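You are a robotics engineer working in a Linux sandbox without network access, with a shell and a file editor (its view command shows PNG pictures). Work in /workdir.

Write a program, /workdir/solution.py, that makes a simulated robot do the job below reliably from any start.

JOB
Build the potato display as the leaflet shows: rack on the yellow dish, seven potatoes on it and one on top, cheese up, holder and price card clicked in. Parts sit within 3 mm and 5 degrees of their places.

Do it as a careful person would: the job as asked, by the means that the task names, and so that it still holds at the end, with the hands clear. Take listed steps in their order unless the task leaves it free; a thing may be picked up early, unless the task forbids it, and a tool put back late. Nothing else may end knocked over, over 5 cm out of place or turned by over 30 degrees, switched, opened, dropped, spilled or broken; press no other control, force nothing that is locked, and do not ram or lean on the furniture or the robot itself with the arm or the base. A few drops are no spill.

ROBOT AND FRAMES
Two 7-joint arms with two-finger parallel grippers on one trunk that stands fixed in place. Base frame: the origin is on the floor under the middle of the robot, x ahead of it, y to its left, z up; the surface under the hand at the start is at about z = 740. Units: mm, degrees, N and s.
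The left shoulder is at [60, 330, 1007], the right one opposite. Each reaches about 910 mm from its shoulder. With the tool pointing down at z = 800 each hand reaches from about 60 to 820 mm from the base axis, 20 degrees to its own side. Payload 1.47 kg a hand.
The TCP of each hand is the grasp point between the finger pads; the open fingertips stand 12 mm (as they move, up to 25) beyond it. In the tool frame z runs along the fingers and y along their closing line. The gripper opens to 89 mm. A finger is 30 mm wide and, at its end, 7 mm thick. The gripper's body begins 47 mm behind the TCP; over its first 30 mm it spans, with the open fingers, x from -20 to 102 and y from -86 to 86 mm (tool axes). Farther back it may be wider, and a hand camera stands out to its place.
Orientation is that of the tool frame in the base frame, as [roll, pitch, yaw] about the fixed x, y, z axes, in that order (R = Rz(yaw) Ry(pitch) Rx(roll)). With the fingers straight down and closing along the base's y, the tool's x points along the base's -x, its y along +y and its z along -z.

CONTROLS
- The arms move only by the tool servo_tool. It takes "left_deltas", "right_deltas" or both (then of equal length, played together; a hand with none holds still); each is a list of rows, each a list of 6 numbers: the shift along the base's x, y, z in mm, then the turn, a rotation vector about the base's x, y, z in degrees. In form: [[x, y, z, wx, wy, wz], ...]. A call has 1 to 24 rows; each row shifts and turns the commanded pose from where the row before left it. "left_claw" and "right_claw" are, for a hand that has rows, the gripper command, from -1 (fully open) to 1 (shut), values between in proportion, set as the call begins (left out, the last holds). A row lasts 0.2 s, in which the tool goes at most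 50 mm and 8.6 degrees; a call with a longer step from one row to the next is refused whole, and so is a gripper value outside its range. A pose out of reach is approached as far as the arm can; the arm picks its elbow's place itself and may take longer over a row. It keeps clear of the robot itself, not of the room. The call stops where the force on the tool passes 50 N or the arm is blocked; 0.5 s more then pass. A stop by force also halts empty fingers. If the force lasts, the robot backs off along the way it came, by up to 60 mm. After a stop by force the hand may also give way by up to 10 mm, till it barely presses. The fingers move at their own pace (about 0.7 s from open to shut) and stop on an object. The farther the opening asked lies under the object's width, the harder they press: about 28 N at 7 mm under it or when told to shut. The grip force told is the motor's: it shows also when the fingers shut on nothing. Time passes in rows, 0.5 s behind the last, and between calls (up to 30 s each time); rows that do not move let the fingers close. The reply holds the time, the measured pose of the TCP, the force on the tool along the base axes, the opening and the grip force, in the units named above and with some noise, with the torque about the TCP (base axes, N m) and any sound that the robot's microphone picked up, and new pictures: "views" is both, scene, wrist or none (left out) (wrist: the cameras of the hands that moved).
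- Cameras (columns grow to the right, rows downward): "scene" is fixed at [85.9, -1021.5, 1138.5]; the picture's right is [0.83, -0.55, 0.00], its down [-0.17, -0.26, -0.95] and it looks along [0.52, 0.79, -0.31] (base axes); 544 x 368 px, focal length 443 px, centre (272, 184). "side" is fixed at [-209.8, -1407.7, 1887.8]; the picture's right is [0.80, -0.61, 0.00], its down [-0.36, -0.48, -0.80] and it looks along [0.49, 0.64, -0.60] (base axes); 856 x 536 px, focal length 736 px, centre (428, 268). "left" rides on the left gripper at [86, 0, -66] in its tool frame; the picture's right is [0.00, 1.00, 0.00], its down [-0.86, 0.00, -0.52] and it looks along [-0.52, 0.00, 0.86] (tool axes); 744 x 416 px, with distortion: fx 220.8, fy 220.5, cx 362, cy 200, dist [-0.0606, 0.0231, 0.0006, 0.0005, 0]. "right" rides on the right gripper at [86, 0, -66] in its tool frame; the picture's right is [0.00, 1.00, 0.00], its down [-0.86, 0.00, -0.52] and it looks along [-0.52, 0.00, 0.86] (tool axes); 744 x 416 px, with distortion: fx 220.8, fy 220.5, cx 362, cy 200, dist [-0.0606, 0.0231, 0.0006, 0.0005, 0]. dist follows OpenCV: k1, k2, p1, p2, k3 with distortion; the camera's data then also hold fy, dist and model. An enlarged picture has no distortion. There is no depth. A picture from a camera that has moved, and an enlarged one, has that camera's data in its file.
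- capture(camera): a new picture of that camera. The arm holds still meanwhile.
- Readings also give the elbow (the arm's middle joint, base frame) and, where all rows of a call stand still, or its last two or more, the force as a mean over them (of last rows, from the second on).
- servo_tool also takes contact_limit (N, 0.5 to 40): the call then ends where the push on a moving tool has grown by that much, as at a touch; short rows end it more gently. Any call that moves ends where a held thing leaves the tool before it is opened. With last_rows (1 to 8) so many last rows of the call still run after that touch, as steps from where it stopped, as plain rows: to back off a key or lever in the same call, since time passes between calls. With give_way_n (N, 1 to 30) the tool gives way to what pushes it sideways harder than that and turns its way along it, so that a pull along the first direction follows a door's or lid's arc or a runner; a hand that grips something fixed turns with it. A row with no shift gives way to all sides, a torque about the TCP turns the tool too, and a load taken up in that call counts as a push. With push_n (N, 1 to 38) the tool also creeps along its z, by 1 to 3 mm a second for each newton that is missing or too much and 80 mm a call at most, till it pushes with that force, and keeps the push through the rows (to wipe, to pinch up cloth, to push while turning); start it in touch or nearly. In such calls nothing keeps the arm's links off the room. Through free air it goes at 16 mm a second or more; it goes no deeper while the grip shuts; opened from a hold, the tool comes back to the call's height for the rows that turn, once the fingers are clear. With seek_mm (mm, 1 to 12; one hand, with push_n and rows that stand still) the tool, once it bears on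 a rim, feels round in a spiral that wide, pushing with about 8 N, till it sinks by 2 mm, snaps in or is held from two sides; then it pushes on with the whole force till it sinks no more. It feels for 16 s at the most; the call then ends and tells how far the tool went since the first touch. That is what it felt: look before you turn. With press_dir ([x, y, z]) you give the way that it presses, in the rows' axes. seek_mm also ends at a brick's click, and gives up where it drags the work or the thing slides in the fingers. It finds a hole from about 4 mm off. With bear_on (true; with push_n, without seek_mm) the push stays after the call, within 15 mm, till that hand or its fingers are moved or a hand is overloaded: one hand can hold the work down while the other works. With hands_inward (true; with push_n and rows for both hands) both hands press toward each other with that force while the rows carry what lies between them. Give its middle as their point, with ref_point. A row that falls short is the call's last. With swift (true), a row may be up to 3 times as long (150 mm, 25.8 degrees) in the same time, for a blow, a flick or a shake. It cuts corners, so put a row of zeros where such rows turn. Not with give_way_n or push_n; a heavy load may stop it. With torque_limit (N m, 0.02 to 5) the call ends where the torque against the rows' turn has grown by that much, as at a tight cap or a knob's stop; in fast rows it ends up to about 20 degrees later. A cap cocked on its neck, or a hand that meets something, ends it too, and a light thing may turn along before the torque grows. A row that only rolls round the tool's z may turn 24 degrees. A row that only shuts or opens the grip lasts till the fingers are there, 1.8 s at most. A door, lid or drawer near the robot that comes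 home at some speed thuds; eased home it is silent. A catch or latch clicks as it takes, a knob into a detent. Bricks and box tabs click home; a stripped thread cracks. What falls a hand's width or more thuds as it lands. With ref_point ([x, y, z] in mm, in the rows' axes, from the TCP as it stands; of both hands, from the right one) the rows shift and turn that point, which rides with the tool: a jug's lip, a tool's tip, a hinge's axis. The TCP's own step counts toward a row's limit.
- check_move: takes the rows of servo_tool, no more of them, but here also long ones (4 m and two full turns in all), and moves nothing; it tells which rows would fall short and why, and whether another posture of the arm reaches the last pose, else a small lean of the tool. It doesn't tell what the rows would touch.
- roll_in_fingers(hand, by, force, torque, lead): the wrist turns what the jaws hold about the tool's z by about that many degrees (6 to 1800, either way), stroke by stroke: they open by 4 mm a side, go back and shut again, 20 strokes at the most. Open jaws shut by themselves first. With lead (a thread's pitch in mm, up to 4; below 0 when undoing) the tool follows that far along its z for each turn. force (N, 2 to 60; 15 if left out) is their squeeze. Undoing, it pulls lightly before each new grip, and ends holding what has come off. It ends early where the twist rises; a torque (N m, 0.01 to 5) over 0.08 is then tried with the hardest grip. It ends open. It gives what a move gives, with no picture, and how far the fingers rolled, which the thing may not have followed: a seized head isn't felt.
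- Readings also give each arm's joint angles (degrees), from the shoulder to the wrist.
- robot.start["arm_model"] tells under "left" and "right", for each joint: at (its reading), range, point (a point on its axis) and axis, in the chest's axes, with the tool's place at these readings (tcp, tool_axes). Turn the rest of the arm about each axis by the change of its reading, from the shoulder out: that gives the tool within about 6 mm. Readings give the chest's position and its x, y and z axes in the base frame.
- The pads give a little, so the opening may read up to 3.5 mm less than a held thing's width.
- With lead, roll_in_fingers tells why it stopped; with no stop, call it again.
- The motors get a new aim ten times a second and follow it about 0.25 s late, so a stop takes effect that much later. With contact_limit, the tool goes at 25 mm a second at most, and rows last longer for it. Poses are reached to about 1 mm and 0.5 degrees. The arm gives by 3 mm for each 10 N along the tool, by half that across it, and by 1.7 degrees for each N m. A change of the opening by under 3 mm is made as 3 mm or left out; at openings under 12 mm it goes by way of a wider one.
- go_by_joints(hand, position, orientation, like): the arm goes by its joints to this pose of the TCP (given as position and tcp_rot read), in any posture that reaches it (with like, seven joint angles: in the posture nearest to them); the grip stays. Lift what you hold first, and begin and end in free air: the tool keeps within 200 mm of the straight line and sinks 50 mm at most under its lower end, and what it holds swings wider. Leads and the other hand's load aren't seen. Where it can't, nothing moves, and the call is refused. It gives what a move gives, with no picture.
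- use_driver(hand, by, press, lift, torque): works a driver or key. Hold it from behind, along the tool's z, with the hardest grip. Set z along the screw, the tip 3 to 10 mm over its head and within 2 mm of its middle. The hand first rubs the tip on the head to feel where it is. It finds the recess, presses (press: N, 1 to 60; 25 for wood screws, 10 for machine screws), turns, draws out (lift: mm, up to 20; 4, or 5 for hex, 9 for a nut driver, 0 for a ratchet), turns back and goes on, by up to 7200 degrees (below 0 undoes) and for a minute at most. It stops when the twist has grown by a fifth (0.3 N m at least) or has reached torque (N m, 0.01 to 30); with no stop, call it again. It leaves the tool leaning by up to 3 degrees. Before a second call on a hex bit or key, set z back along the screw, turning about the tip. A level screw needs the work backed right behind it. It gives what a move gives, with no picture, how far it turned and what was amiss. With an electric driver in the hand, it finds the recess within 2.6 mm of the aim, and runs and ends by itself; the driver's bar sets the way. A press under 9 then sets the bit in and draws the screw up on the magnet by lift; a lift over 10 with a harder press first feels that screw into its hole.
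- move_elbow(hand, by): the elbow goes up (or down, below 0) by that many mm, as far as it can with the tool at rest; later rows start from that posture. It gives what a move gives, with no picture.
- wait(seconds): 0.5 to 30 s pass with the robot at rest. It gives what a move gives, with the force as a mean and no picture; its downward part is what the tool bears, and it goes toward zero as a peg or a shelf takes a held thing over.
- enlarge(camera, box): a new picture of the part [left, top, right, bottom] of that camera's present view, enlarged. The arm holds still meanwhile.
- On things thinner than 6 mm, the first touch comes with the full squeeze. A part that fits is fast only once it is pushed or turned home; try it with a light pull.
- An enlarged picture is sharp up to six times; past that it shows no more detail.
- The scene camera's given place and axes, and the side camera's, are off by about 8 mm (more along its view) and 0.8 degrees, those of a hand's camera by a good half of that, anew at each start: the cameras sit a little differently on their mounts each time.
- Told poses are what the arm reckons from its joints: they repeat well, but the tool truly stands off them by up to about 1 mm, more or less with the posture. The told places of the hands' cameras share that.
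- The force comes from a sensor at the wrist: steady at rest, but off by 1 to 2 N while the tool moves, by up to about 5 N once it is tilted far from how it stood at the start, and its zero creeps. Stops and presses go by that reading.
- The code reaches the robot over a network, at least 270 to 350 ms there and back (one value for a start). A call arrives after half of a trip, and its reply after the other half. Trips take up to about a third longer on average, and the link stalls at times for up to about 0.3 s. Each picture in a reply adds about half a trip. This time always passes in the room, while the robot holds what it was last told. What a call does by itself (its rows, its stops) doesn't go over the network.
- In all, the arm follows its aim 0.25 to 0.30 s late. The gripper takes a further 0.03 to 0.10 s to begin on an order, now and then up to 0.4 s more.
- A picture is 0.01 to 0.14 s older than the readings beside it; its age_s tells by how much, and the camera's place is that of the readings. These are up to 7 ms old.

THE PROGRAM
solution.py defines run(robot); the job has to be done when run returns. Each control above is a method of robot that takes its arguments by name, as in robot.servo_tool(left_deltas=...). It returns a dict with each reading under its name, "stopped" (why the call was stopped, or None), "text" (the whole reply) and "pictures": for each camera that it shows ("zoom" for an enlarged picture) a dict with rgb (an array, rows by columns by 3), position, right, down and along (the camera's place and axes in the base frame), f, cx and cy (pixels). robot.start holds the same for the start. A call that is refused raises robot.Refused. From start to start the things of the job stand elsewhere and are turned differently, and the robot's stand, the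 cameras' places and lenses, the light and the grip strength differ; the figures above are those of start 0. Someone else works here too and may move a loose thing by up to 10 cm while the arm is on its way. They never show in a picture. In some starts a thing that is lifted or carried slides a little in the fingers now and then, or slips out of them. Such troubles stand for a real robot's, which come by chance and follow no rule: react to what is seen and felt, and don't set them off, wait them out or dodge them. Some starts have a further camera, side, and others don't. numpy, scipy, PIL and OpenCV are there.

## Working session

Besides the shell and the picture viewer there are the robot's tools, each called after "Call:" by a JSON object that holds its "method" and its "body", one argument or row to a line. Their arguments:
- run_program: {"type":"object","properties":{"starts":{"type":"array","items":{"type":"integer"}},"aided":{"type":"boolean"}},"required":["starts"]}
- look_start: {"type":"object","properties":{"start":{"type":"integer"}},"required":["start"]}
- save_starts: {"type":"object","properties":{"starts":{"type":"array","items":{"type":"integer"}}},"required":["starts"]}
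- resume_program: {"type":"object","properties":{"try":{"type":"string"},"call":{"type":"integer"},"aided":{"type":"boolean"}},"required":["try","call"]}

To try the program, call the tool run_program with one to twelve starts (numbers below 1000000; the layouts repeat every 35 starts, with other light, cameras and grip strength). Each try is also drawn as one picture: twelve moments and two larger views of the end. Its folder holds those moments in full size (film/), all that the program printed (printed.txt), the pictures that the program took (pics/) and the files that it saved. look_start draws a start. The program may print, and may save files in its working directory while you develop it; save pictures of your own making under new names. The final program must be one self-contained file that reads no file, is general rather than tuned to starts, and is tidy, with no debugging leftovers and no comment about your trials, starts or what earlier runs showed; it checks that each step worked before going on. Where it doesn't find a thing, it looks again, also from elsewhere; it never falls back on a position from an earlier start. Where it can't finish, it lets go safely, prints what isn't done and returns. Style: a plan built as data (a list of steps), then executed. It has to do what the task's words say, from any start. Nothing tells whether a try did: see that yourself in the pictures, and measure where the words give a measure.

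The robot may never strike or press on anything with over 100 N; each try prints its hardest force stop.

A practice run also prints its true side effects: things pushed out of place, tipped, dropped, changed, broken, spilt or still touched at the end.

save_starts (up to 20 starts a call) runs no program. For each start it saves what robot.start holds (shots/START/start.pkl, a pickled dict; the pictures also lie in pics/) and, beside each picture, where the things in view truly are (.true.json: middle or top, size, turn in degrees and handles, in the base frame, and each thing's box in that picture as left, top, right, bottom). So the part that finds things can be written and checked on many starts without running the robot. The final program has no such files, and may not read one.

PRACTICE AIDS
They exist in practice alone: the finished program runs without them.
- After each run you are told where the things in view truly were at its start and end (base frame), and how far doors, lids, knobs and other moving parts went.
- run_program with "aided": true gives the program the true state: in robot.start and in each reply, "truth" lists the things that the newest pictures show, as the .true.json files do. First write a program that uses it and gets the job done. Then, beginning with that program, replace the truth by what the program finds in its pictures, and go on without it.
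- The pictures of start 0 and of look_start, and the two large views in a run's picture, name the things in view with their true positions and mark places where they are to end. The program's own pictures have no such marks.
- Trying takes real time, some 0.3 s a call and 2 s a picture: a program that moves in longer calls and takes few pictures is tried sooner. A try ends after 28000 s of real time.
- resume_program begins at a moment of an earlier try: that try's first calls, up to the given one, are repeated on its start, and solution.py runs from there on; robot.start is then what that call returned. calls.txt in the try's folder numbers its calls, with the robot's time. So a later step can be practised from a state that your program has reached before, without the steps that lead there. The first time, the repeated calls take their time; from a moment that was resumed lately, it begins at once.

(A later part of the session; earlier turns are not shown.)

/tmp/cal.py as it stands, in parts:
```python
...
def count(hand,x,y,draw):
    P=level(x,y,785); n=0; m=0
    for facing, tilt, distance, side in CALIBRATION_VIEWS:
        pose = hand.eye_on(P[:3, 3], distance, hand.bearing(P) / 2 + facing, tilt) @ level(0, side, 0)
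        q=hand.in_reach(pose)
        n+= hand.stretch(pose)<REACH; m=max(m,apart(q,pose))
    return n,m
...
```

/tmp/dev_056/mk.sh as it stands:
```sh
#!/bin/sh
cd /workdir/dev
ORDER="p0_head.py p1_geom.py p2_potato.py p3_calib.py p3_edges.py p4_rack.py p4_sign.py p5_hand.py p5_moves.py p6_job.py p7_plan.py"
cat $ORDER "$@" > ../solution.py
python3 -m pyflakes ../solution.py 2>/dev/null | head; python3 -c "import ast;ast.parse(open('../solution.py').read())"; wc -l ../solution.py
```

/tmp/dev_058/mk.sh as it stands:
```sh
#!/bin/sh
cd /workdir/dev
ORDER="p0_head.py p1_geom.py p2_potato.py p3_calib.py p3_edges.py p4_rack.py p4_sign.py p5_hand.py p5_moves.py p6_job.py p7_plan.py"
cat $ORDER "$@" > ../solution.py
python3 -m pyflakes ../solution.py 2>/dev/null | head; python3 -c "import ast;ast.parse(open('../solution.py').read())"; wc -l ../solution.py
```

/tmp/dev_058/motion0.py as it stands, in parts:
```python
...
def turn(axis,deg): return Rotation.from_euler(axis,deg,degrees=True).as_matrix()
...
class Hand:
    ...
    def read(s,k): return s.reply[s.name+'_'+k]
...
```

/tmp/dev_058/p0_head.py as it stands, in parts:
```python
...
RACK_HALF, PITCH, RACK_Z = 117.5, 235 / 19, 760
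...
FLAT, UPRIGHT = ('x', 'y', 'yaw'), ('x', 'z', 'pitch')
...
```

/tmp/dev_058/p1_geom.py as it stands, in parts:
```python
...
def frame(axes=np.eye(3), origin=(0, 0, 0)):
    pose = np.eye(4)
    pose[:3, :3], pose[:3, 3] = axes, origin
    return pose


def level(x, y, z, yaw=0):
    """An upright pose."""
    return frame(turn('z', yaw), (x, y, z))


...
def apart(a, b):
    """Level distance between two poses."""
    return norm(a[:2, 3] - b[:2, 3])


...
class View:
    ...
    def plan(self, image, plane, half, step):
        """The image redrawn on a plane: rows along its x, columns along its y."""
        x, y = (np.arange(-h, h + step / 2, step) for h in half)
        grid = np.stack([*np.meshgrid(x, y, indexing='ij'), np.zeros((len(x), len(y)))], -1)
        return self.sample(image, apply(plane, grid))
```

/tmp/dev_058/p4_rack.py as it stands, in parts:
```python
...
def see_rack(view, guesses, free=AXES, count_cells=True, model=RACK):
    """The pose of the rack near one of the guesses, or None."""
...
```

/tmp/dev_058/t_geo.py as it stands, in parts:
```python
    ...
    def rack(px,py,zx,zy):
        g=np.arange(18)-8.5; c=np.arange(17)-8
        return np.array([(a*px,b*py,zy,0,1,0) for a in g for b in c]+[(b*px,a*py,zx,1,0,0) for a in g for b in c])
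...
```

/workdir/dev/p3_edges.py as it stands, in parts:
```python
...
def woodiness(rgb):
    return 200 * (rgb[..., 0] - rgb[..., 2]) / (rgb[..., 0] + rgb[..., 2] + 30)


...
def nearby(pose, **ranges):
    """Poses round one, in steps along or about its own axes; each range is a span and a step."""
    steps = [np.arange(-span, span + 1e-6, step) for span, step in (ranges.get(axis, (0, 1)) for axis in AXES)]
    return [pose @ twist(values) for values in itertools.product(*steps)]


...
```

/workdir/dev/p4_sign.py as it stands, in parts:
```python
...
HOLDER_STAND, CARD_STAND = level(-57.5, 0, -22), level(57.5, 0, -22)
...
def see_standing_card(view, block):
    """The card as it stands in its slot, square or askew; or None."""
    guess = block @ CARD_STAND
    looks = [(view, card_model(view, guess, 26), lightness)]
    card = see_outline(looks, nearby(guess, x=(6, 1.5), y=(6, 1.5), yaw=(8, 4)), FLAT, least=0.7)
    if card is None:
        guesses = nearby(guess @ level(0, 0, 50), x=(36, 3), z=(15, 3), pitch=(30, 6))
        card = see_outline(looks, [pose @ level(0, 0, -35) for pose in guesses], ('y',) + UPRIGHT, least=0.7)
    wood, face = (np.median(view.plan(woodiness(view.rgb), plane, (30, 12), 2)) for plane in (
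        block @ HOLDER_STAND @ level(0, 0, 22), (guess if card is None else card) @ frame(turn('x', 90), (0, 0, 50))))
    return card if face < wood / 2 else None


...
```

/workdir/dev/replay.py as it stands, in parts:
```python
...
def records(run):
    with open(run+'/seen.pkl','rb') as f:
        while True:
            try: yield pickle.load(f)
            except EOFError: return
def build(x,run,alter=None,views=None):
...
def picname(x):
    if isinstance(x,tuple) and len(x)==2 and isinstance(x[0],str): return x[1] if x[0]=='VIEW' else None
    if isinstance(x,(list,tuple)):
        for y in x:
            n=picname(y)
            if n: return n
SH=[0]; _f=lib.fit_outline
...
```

View /workdir/runs/060_start289/film.png

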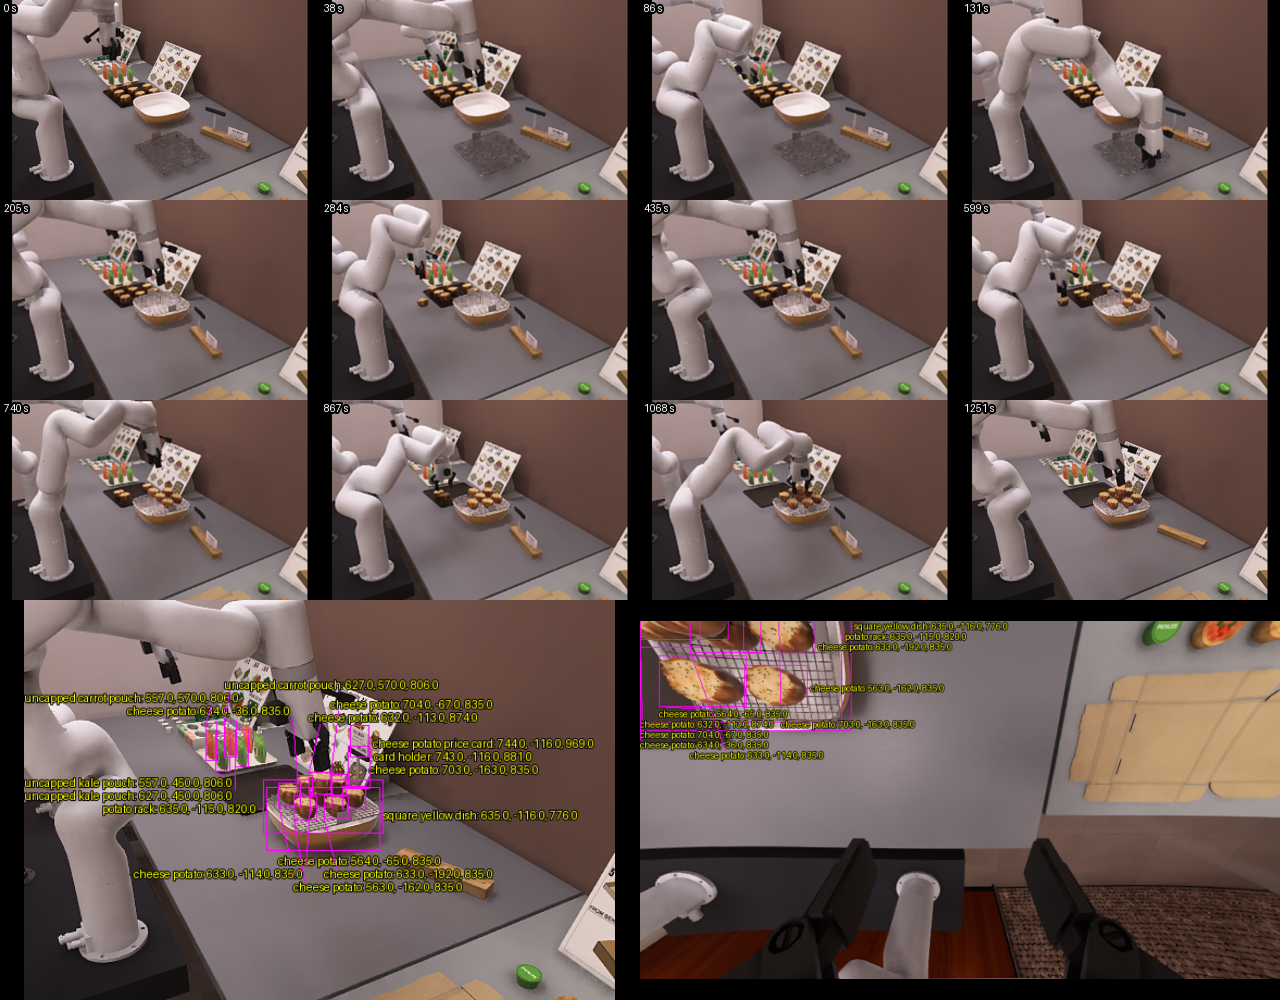

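```bash
cd /workdir/dev; cat > /tmp/w1.py <<'EOF'
from replay import *
import glob
for run in sorted(glob.glob('../runs/059_*')+glob.glob('../runs/060_*')):
    for name,tag,a,k,r in records(run):
        if name=='see_standing_card':
            view,block=build(a,run)
            guess = block @ CARD_STAND
            card=r
            wood, face = (np.median(view.plan(woodiness(view.rgb), plane, (30, 12), 2)) for plane in (
                block @ HOLDER_STAND @ level(0, 0, 22), (guess if card is None else card) @ frame(turn('x', 90), (0, 0, 50))))
            print(run[8:],picname(a),card is not None,'wood %.0f face %.0f table %.0f'%(wood,face,np.median(woodiness(view.rgb))), np.median(view.rgb,(0,1)))
EOF
./py /tmp/w1.py; grep -h "potatosits.*see_potato" ../runs/059_*/log.txt ../runs/060_*/log.txt | awk '{print $11}' | sort -n | uniq -c | head -30; grep "046_potatosits" ../runs/059_start270/log.txt; grep 021_setrack ../runs/059_start250/log.txt
```

```text
059_start250 124_findblock_rz True wood 74 face 25 table 28 [171. 139. 123.]
059_start266 126_findblock_rz True wood 63 face 19 table 15 [152. 133. 125.]
059_start267 130_findblock_rz True wood 67 face 27 table 19 [170. 145. 135.]
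059_start268 124_findblock_rz True wood 65 face 23 table 15 [139. 120. 114.]
059_start269 170_findblock_rz True wood 60 face 17 table 8 [131. 121. 115.]
059_start270 124_findblock_rz True wood 60 face 17 table 19 [186. 159. 148.]
059_start271 130_findblock_rz True wood 63 face 21 table 11 [138. 124. 120.]
059_start272 125_findblock_rz True wood 66 face 21 table 13 [124. 110. 103.]
059_start273 121_findblock_rz True wood 60 face 19 table 7 [145. 129. 132.]
059_start274 133_findblock_rz True wood 66 face 23 table 11 [111. 102.  97.]
059_start280 121_findblock_rz True wood 63 face 16 table 12 [132. 120. 113.]
059_start281 127_findblock_rz True wood 59 face 22 table 9 [131. 118. 117.]
060_start271 139_findblock_rz True wood 63 face 21 table 11 [134. 121. 116.]
060_start282 119_findblock_rz True wood 58 face 12 table 5 [115. 108. 106.]
060_start282 121_findblock_rz True wood 58 face 10 table 5 [114. 107. 105.]
060_start283 136_findblock_rz True wood 53 face 14 table 8 [169. 153. 152.]
060_start284 142_findblock_rz True wood 70 face 27 table 17 [114. 100.  92.]
060_start285 121_findblock_rz True wood 63 face 17 table 12 [149. 134. 126.]
060_start286 130_findblock_rz True wood 72 face 28 table 20 [144. 122. 112.]
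060_start287 123_findblock_rz True wood 68 face 24 table 16 [122. 105.  99.]
060_start288 117_findblock_rz True wood 70 face 28 table 18 [133. 115. 108.]
060_start289 133_findblock_rz True wood 57 face 14 table 3 [119. 111. 113.]
060_start290 130_findblock_rz True wood 66 face 21 table 13 [133. 116. 113.]
060_start291 132_findblock_rz True wood 68 face 24 table 16 [135. 120. 109.]
060_start292 121_findblock_rz True wood 68 face 26 table 15 [127. 111. 107.]
      2 0)
      1 T(391
      2 T(404
      2 T(408
      1 T(410
      1 T(413
      2 T(421
      1 T(448
      2 T(453
      2 T(456
      1 T(467
      2 T(468
      2 T(472
      2 T(477
      2 T(478
      3 T(479
      2 T(480
      2 T(481
      2 T(486
      1 T(487
      2 T(493
      2 T(500
      1 T(504
      1 T(506
      2 T(514
      4 T(516
      1 T(517
      1 T(518
      4 T(519
      5 T(520
    046_potatosits_rz see_potato (658.8 -131.6 855.5 yaw -88.9 tilt 0.4) 39 T(657 -131 835 yaw -89 tilt 0)
    021_setrack_rw see_rack (545.4 -483.6 760.0 yaw 25.4 tilt 0.0) 0.43 T(575 -550 765 yaw 25 tilt 0)
```

```bash
cd /workdir/dev; python3 - <<'EOF'
from PIL import Image
a=Image.open('../runs/059_start270/046_potatosits_rz.png'); b=Image.open('../runs/059_start250/021_setrack_rw.png'); c=Image.open('../runs/059_start250/045_potatosits_rz.png')
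print(a.size,b.size,c.size)
W=Image.new('RGB',(1300,1000)); W.paste(a.resize((560,560)),(0,0)); W.paste(c.resize((560,560)),(570,0)); W.paste(b,(0,570)); W.save('/tmp/v.png')
EOF
```

```text
(744, 417) (744, 416) (744, 417)
```

View /tmp/v.png

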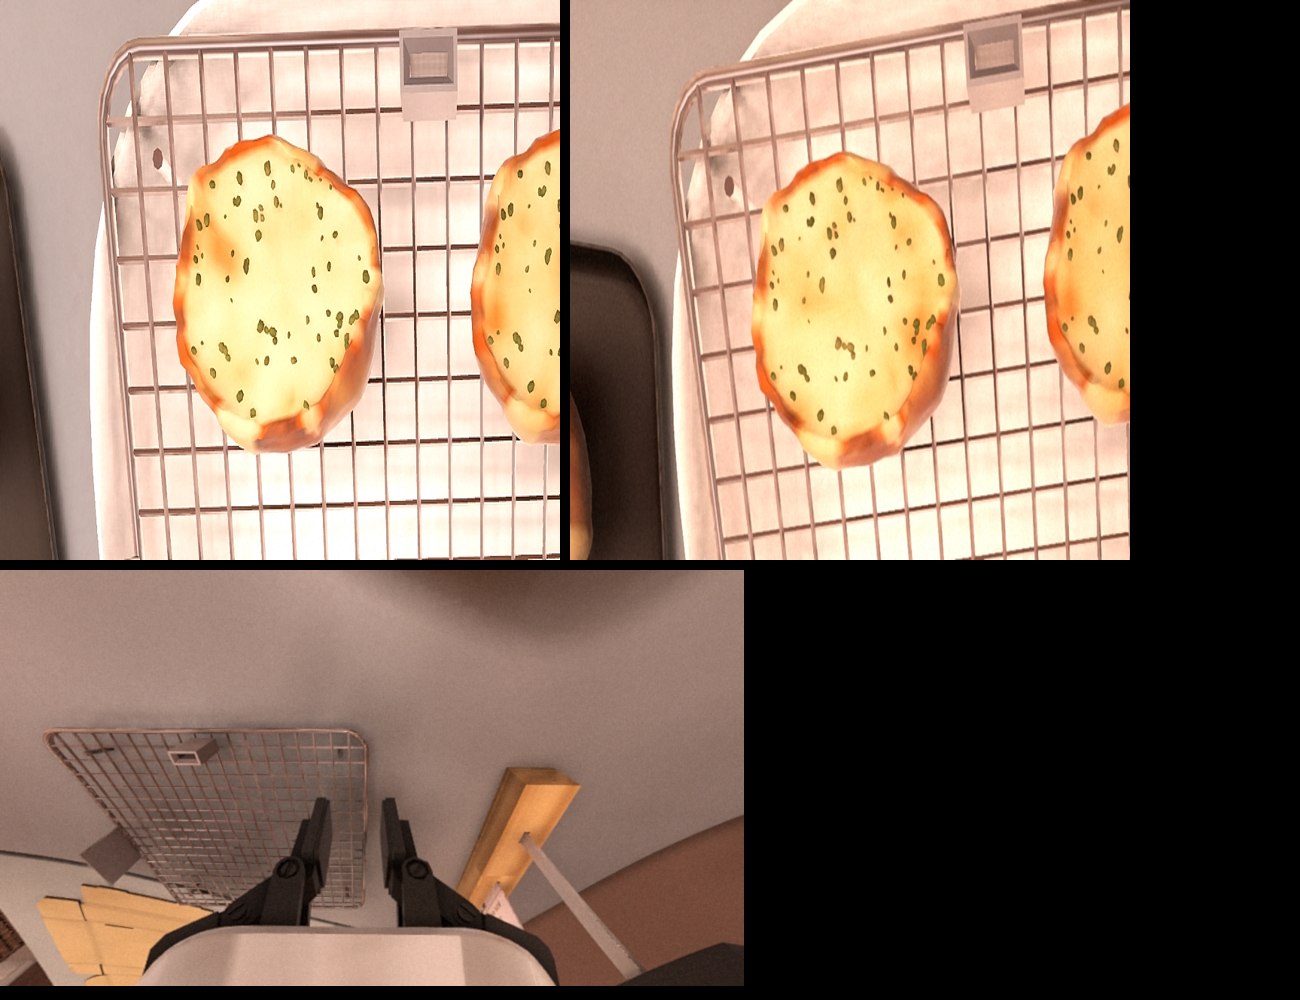

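```bash
cd /workdir/dev; cat > /tmp/w2.py <<'EOF'
from replay import *
import glob
for run in sorted(glob.glob('../runs/059_*')+glob.glob('../runs/060_*')):
    for name,tag,a,k,r in records(run):
        if name=='see_rack' and tag=='setrack' and len(a)>2:
            A=build(a,run); view=A[0]; G=A[1]; rack=G[len(G)//2]
            r0=see_rack(view,G,FLAT,count_cells=False); s0=SH[0]
            r1=see_rack(view,G,FLAT); s1=SH[0]
            # pretend the rack was believed 3 cells off along the tab / across
            fake=[]
            for dx,dy in ((3,0),(-3,0),(0,3),(0,-3),(2,2),(5,0),(0,5)):
                P=rack@level(dx*PITCH,dy*PITCH,0); 
                q0=see_rack(view,nearby(P,x=(4,2),y=(4,2)),FLAT,count_cells=False)
                q1=see_rack(view,nearby(P,x=(4,2),y=(4,2)),FLAT)
                fake.append('%d%d'%(q0 is not None and apart(q0,P)<3, q1 is not None and apart(q1,P)<3))
            print(run[8:],picname(a),'%.2f'%s0,None if r0 is None else '%.1f'%apart(r0,rack),'| %.2f'%s1,None if r1 is None else '%.1f'%apart(r1,rack),fake)
EOF
./py /tmp/w2.py; sed -n '/021_setrack/,+6p' ../runs/059_start250/log.txt | cut -c1-200
```

```text
059_start250 021_setrack_rw 0.43 7.5 | 0.44 17.9 ['00', '00', '00', '00', '00', '00', '00']
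059_start250 024_setrack_rw 0.71 1.3 | 0.72 11.1 ['10', '10', '10', '10', '10', '10', '11']
059_start266 020_setrack_rw 0.53 1.8 | 0.55 18.9 ['10', '10', '10', '10', '10', '10', '10']
059_start266 024_setrack_rw 0.80 0.4 | 0.82 12.5 ['10', '10', '10', '10', '10', '10', '10']
059_start266 028_setrack_rw 0.81 0.3 | 0.83 12.5 ['10', '10', '10', '10', '10', '10', '10']
059_start267 021_setrack_rw 0.74 1.0 | 0.76 12.4 ['10', '10', '10', '10', '10', '10', '11']
059_start268 021_setrack_rw 0.74 0.5 | 0.76 12.8 ['10', '10', '10', '10', '10', '10', '11']
059_start269 021_setrack_rw 0.83 0.7 | 0.85 12.4 ['10', '10', '10', '10', '10', '10', '10']
059_start269 025_setrack_rw 0.84 0.2 | 0.81 17.7 ['10', '10', '10', '10', '10', '10', '10']
059_start270 021_setrack_rw 0.77 1.8 | 0.77 1.8 ['10', '10', '10', '10', '10', '10', '10']
059_start270 025_setrack_rw 0.84 0.2 | 0.85 12.3 ['10', '10', '10', '10', '10', '10', '10']
059_start271 022_setrack_rw 0.79 0.5 | 0.82 12.3 ['10', '10', '10', '10', '10', '10', '10']
059_start272 021_setrack_rw 0.69 0.8 | 0.69 0.8 ['10', '10', '10', '10', '10', '10', '11']
059_start273 021_setrack_rw 0.82 0.8 | 0.82 0.8 ['10', '10', '10', '10', '10', '10', '10']
059_start274 022_setrack_rw 0.82 0.4 | 0.84 12.6 ['10', '10', '10', '10', '10', '10', '11']
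059_start280 021_setrack_rw 0.67 0.3 | 0.70 12.2 ['10', '10', '10', '10', '10', '10', '10']
059_start281 021_setrack_rw 0.61 1.0 | 0.61 12.8 ['10', '10', '10', '10', '10', '10', '10']
060_start271 023_setrack_rw 0.79 0.3 | 0.83 12.2 ['10', '10', '10', '10', '10', '10', '10']
060_start271 027_setrack_rw 0.85 0.4 | 0.87 12.5 ['10', '10', '10', '10', '10', '10', '10']
060_start271 031_setrack_rw 0.83 0.2 | 0.85 12.3 ['10', '10', '10', '10', '10', '10', '10']
060_start282 022_setrack_rw 0.71 0.9 | 0.71 0.9 ['10', '10', '11', '10', '10', '10', '10']
060_start283 025_setrack_rw 0.66 1.4 | 0.66 1.4 ['10', '10', '10', '10', '10', '10', '10']
060_start283 029_setrack_rw 0.83 0.6 | 0.86 12.9 ['10', '10', '10', '10', '10', '10', '10']
060_start284 021_setrack_rw 0.83 1.4 | 0.85 13.4 ['10', '10', '10', '10', '10', '10', '11']
060_start284 025_setrack_rw 0.86 0.2 | 0.88 12.5 ['10', '10', '10', '10', '10', '10', '10']
060_start284 029_setrack_rw 0.82 0.8 | 0.84 13.0 ['10', '10', '10', '10', '10', '10', '10']
060_start285 021_setrack_rw 0.68 1.2 | 0.72 12.1 ['10', '10', '10', '10', '10', '10', '10']
060_start286 021_setrack_rw 0.80 0.5 | 0.80 0.5 ['10', '10', '10', '10', '10', '10', '11']
060_start287 020_setrack_rw 0.77 0.7 | 0.77 0.7 ['10', '10', '10', '10', '10', '10', '10']
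060_start288 021_setrack_rw 0.77 1.4 | 0.77 1.4 ['10', '10', '11', '10', '10', '10', '11']
060_start289 020_setrack_rw 0.70 1.1 | 0.71 11.8 ['10', '10', '10', '10', '10', '10', '10']
060_start290 020_setrack_rw 0.80 0.7 | 0.80 0.7 ['10', '10', '10', '10', '10', '10', '11']
060_start290 024_setrack_rw 0.83 0.7 | 0.84 12.5 ['10', '10', '10', '10', '10', '10', '10']
060_start291 021_setrack_rw 0.71 1.3 | 0.71 1.3 ['10', '10', '10', '10', '10', '10', '10']
060_start292 021_setrack_rw 0.72 1.3 | 0.72 1.3 ['10', '10', '10', '10', '10', '10', '10']
    021_setrack_rw see_rack (545.4 -483.6 760.0 yaw 25.4 tilt 0.0) 0.43 T(575 -550 765 yaw 25 tilt 0)
  TROUBLE #81 ['x', 'setrack'] the rack is not where it was
ACT rack on the dish #89 140s R [-21, 26, 14, 89, -7, 66, -121] [225, -380, 1250]
    023_findlooserack_rz see_rack (576.2 -549.0 760.0 yaw 25.1 tilt 0.0) 0.84 T(575 -550 765 yaw 25 tilt 0)
    024_setrack_rw see_rack (576.6 -550.3 760.0 yaw 25.2 tilt 0.0) 0.71 T(575 -550 765 yaw 25 tilt 0)
    025_setrack_rw see_rack (607.3 -157.6 845.2 yaw -85.2 tilt 1.0) 0.76 T(607 -157 850 yaw -85 tilt 1)
    in hand rack [0.5, -0.5, -1.2, -0.3, -0.8, -0.2]
```

```bash
cd /workdir/dev; cp -r /workdir/dev /tmp/dev_060; python3 - <<'EOF'
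s=open('p4_sign.py').read()
assert s.count("return card if face < wood / 2 else None")==1
s=s.replace("return card if face < wood / 2 else None","return card if face < wood - 24 else None")
open('p4_sign.py','w').write(s)
EOF
cat > /tmp/w3.py <<'EOF'
from replay import *
import glob
# the face test where the card is absent: pictures of the block after the card was taken
for run in sorted(glob.glob('../runs/059_*')+glob.glob('../runs/060_*')):
    last=None
    for name,tag,a,k,r in records(run):
        if name=='see_block' and r is not None: last=(a,r)
    view=build(last[0],run)[0]; block=last[1]
    guess = block @ CARD_STAND
    wood, face = (np.median(view.plan(woodiness(view.rgb), plane, (30, 12), 2)) for plane in (
                block @ HOLDER_STAND @ level(0, 0, 22), guess @ frame(turn('x', 90), (0, 0, 50))))
    print(run[8:],picname(last[0]),see_standing_card(view,block) is not None,'wood %.0f face %.0f'%(wood,face))
EOF
./py /tmp/w3.py; ./mk.sh dbg.py; df -h /workdir | tail -1
```

```text
059_start250 130_findblock_rz False wood 79 face 84
059_start266 131_findblock_rz False wood 66 face 73
059_start267 136_findblock_rz False wood 68 face 74
059_start268 130_findblock_rz False wood 66 face 73
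059_start269 175_findblock_rz False wood 61 face 66
059_start270 129_findblock_rz False wood 70 face 77
059_start271 139_findblock_rz False wood 63 face 71
059_start272 133_findblock_rz False wood 67 face 72
059_start273 127_findblock_rz False wood 61 face 67
059_start274 139_findblock_rz False wood 66 face 73
059_start280 129_findblock_rz False wood 63 face 70
059_start281 135_findblock_rz False wood 60 face 66
060_start271 146_findblock_rz False wood 63 face 71
060_start282 134_findblock_rz False wood 58 face 63
060_start283 141_findblock_rz False wood 50 face 64
060_start284 148_findblock_rz False wood 70 face 75
060_start285 126_findblock_rz False wood 64 face 71
060_start286 135_findblock_rz False wood 72 face 76
060_start287 130_findblock_rz False wood 69 face 74
060_start288 122_findblock_rz False wood 70 face 76
060_start289 138_findblock_rz False wood 57 face 62
060_start290 136_findblock_rz False wood 66 face 71
060_start291 137_findblock_rz False wood 69 face 76
060_start292 127_findblock_rz False wood 69 face 74
2430 ../solution.py
/dev/vda        252G   23G   60G  28% /
```

```bash
cd /workdir/dev; sed -i 's/face < wood - 24/face < wood - 18/' p4_sign.py; ./mk.sh dbg.py
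```

```text
2430 ../solution.py
```

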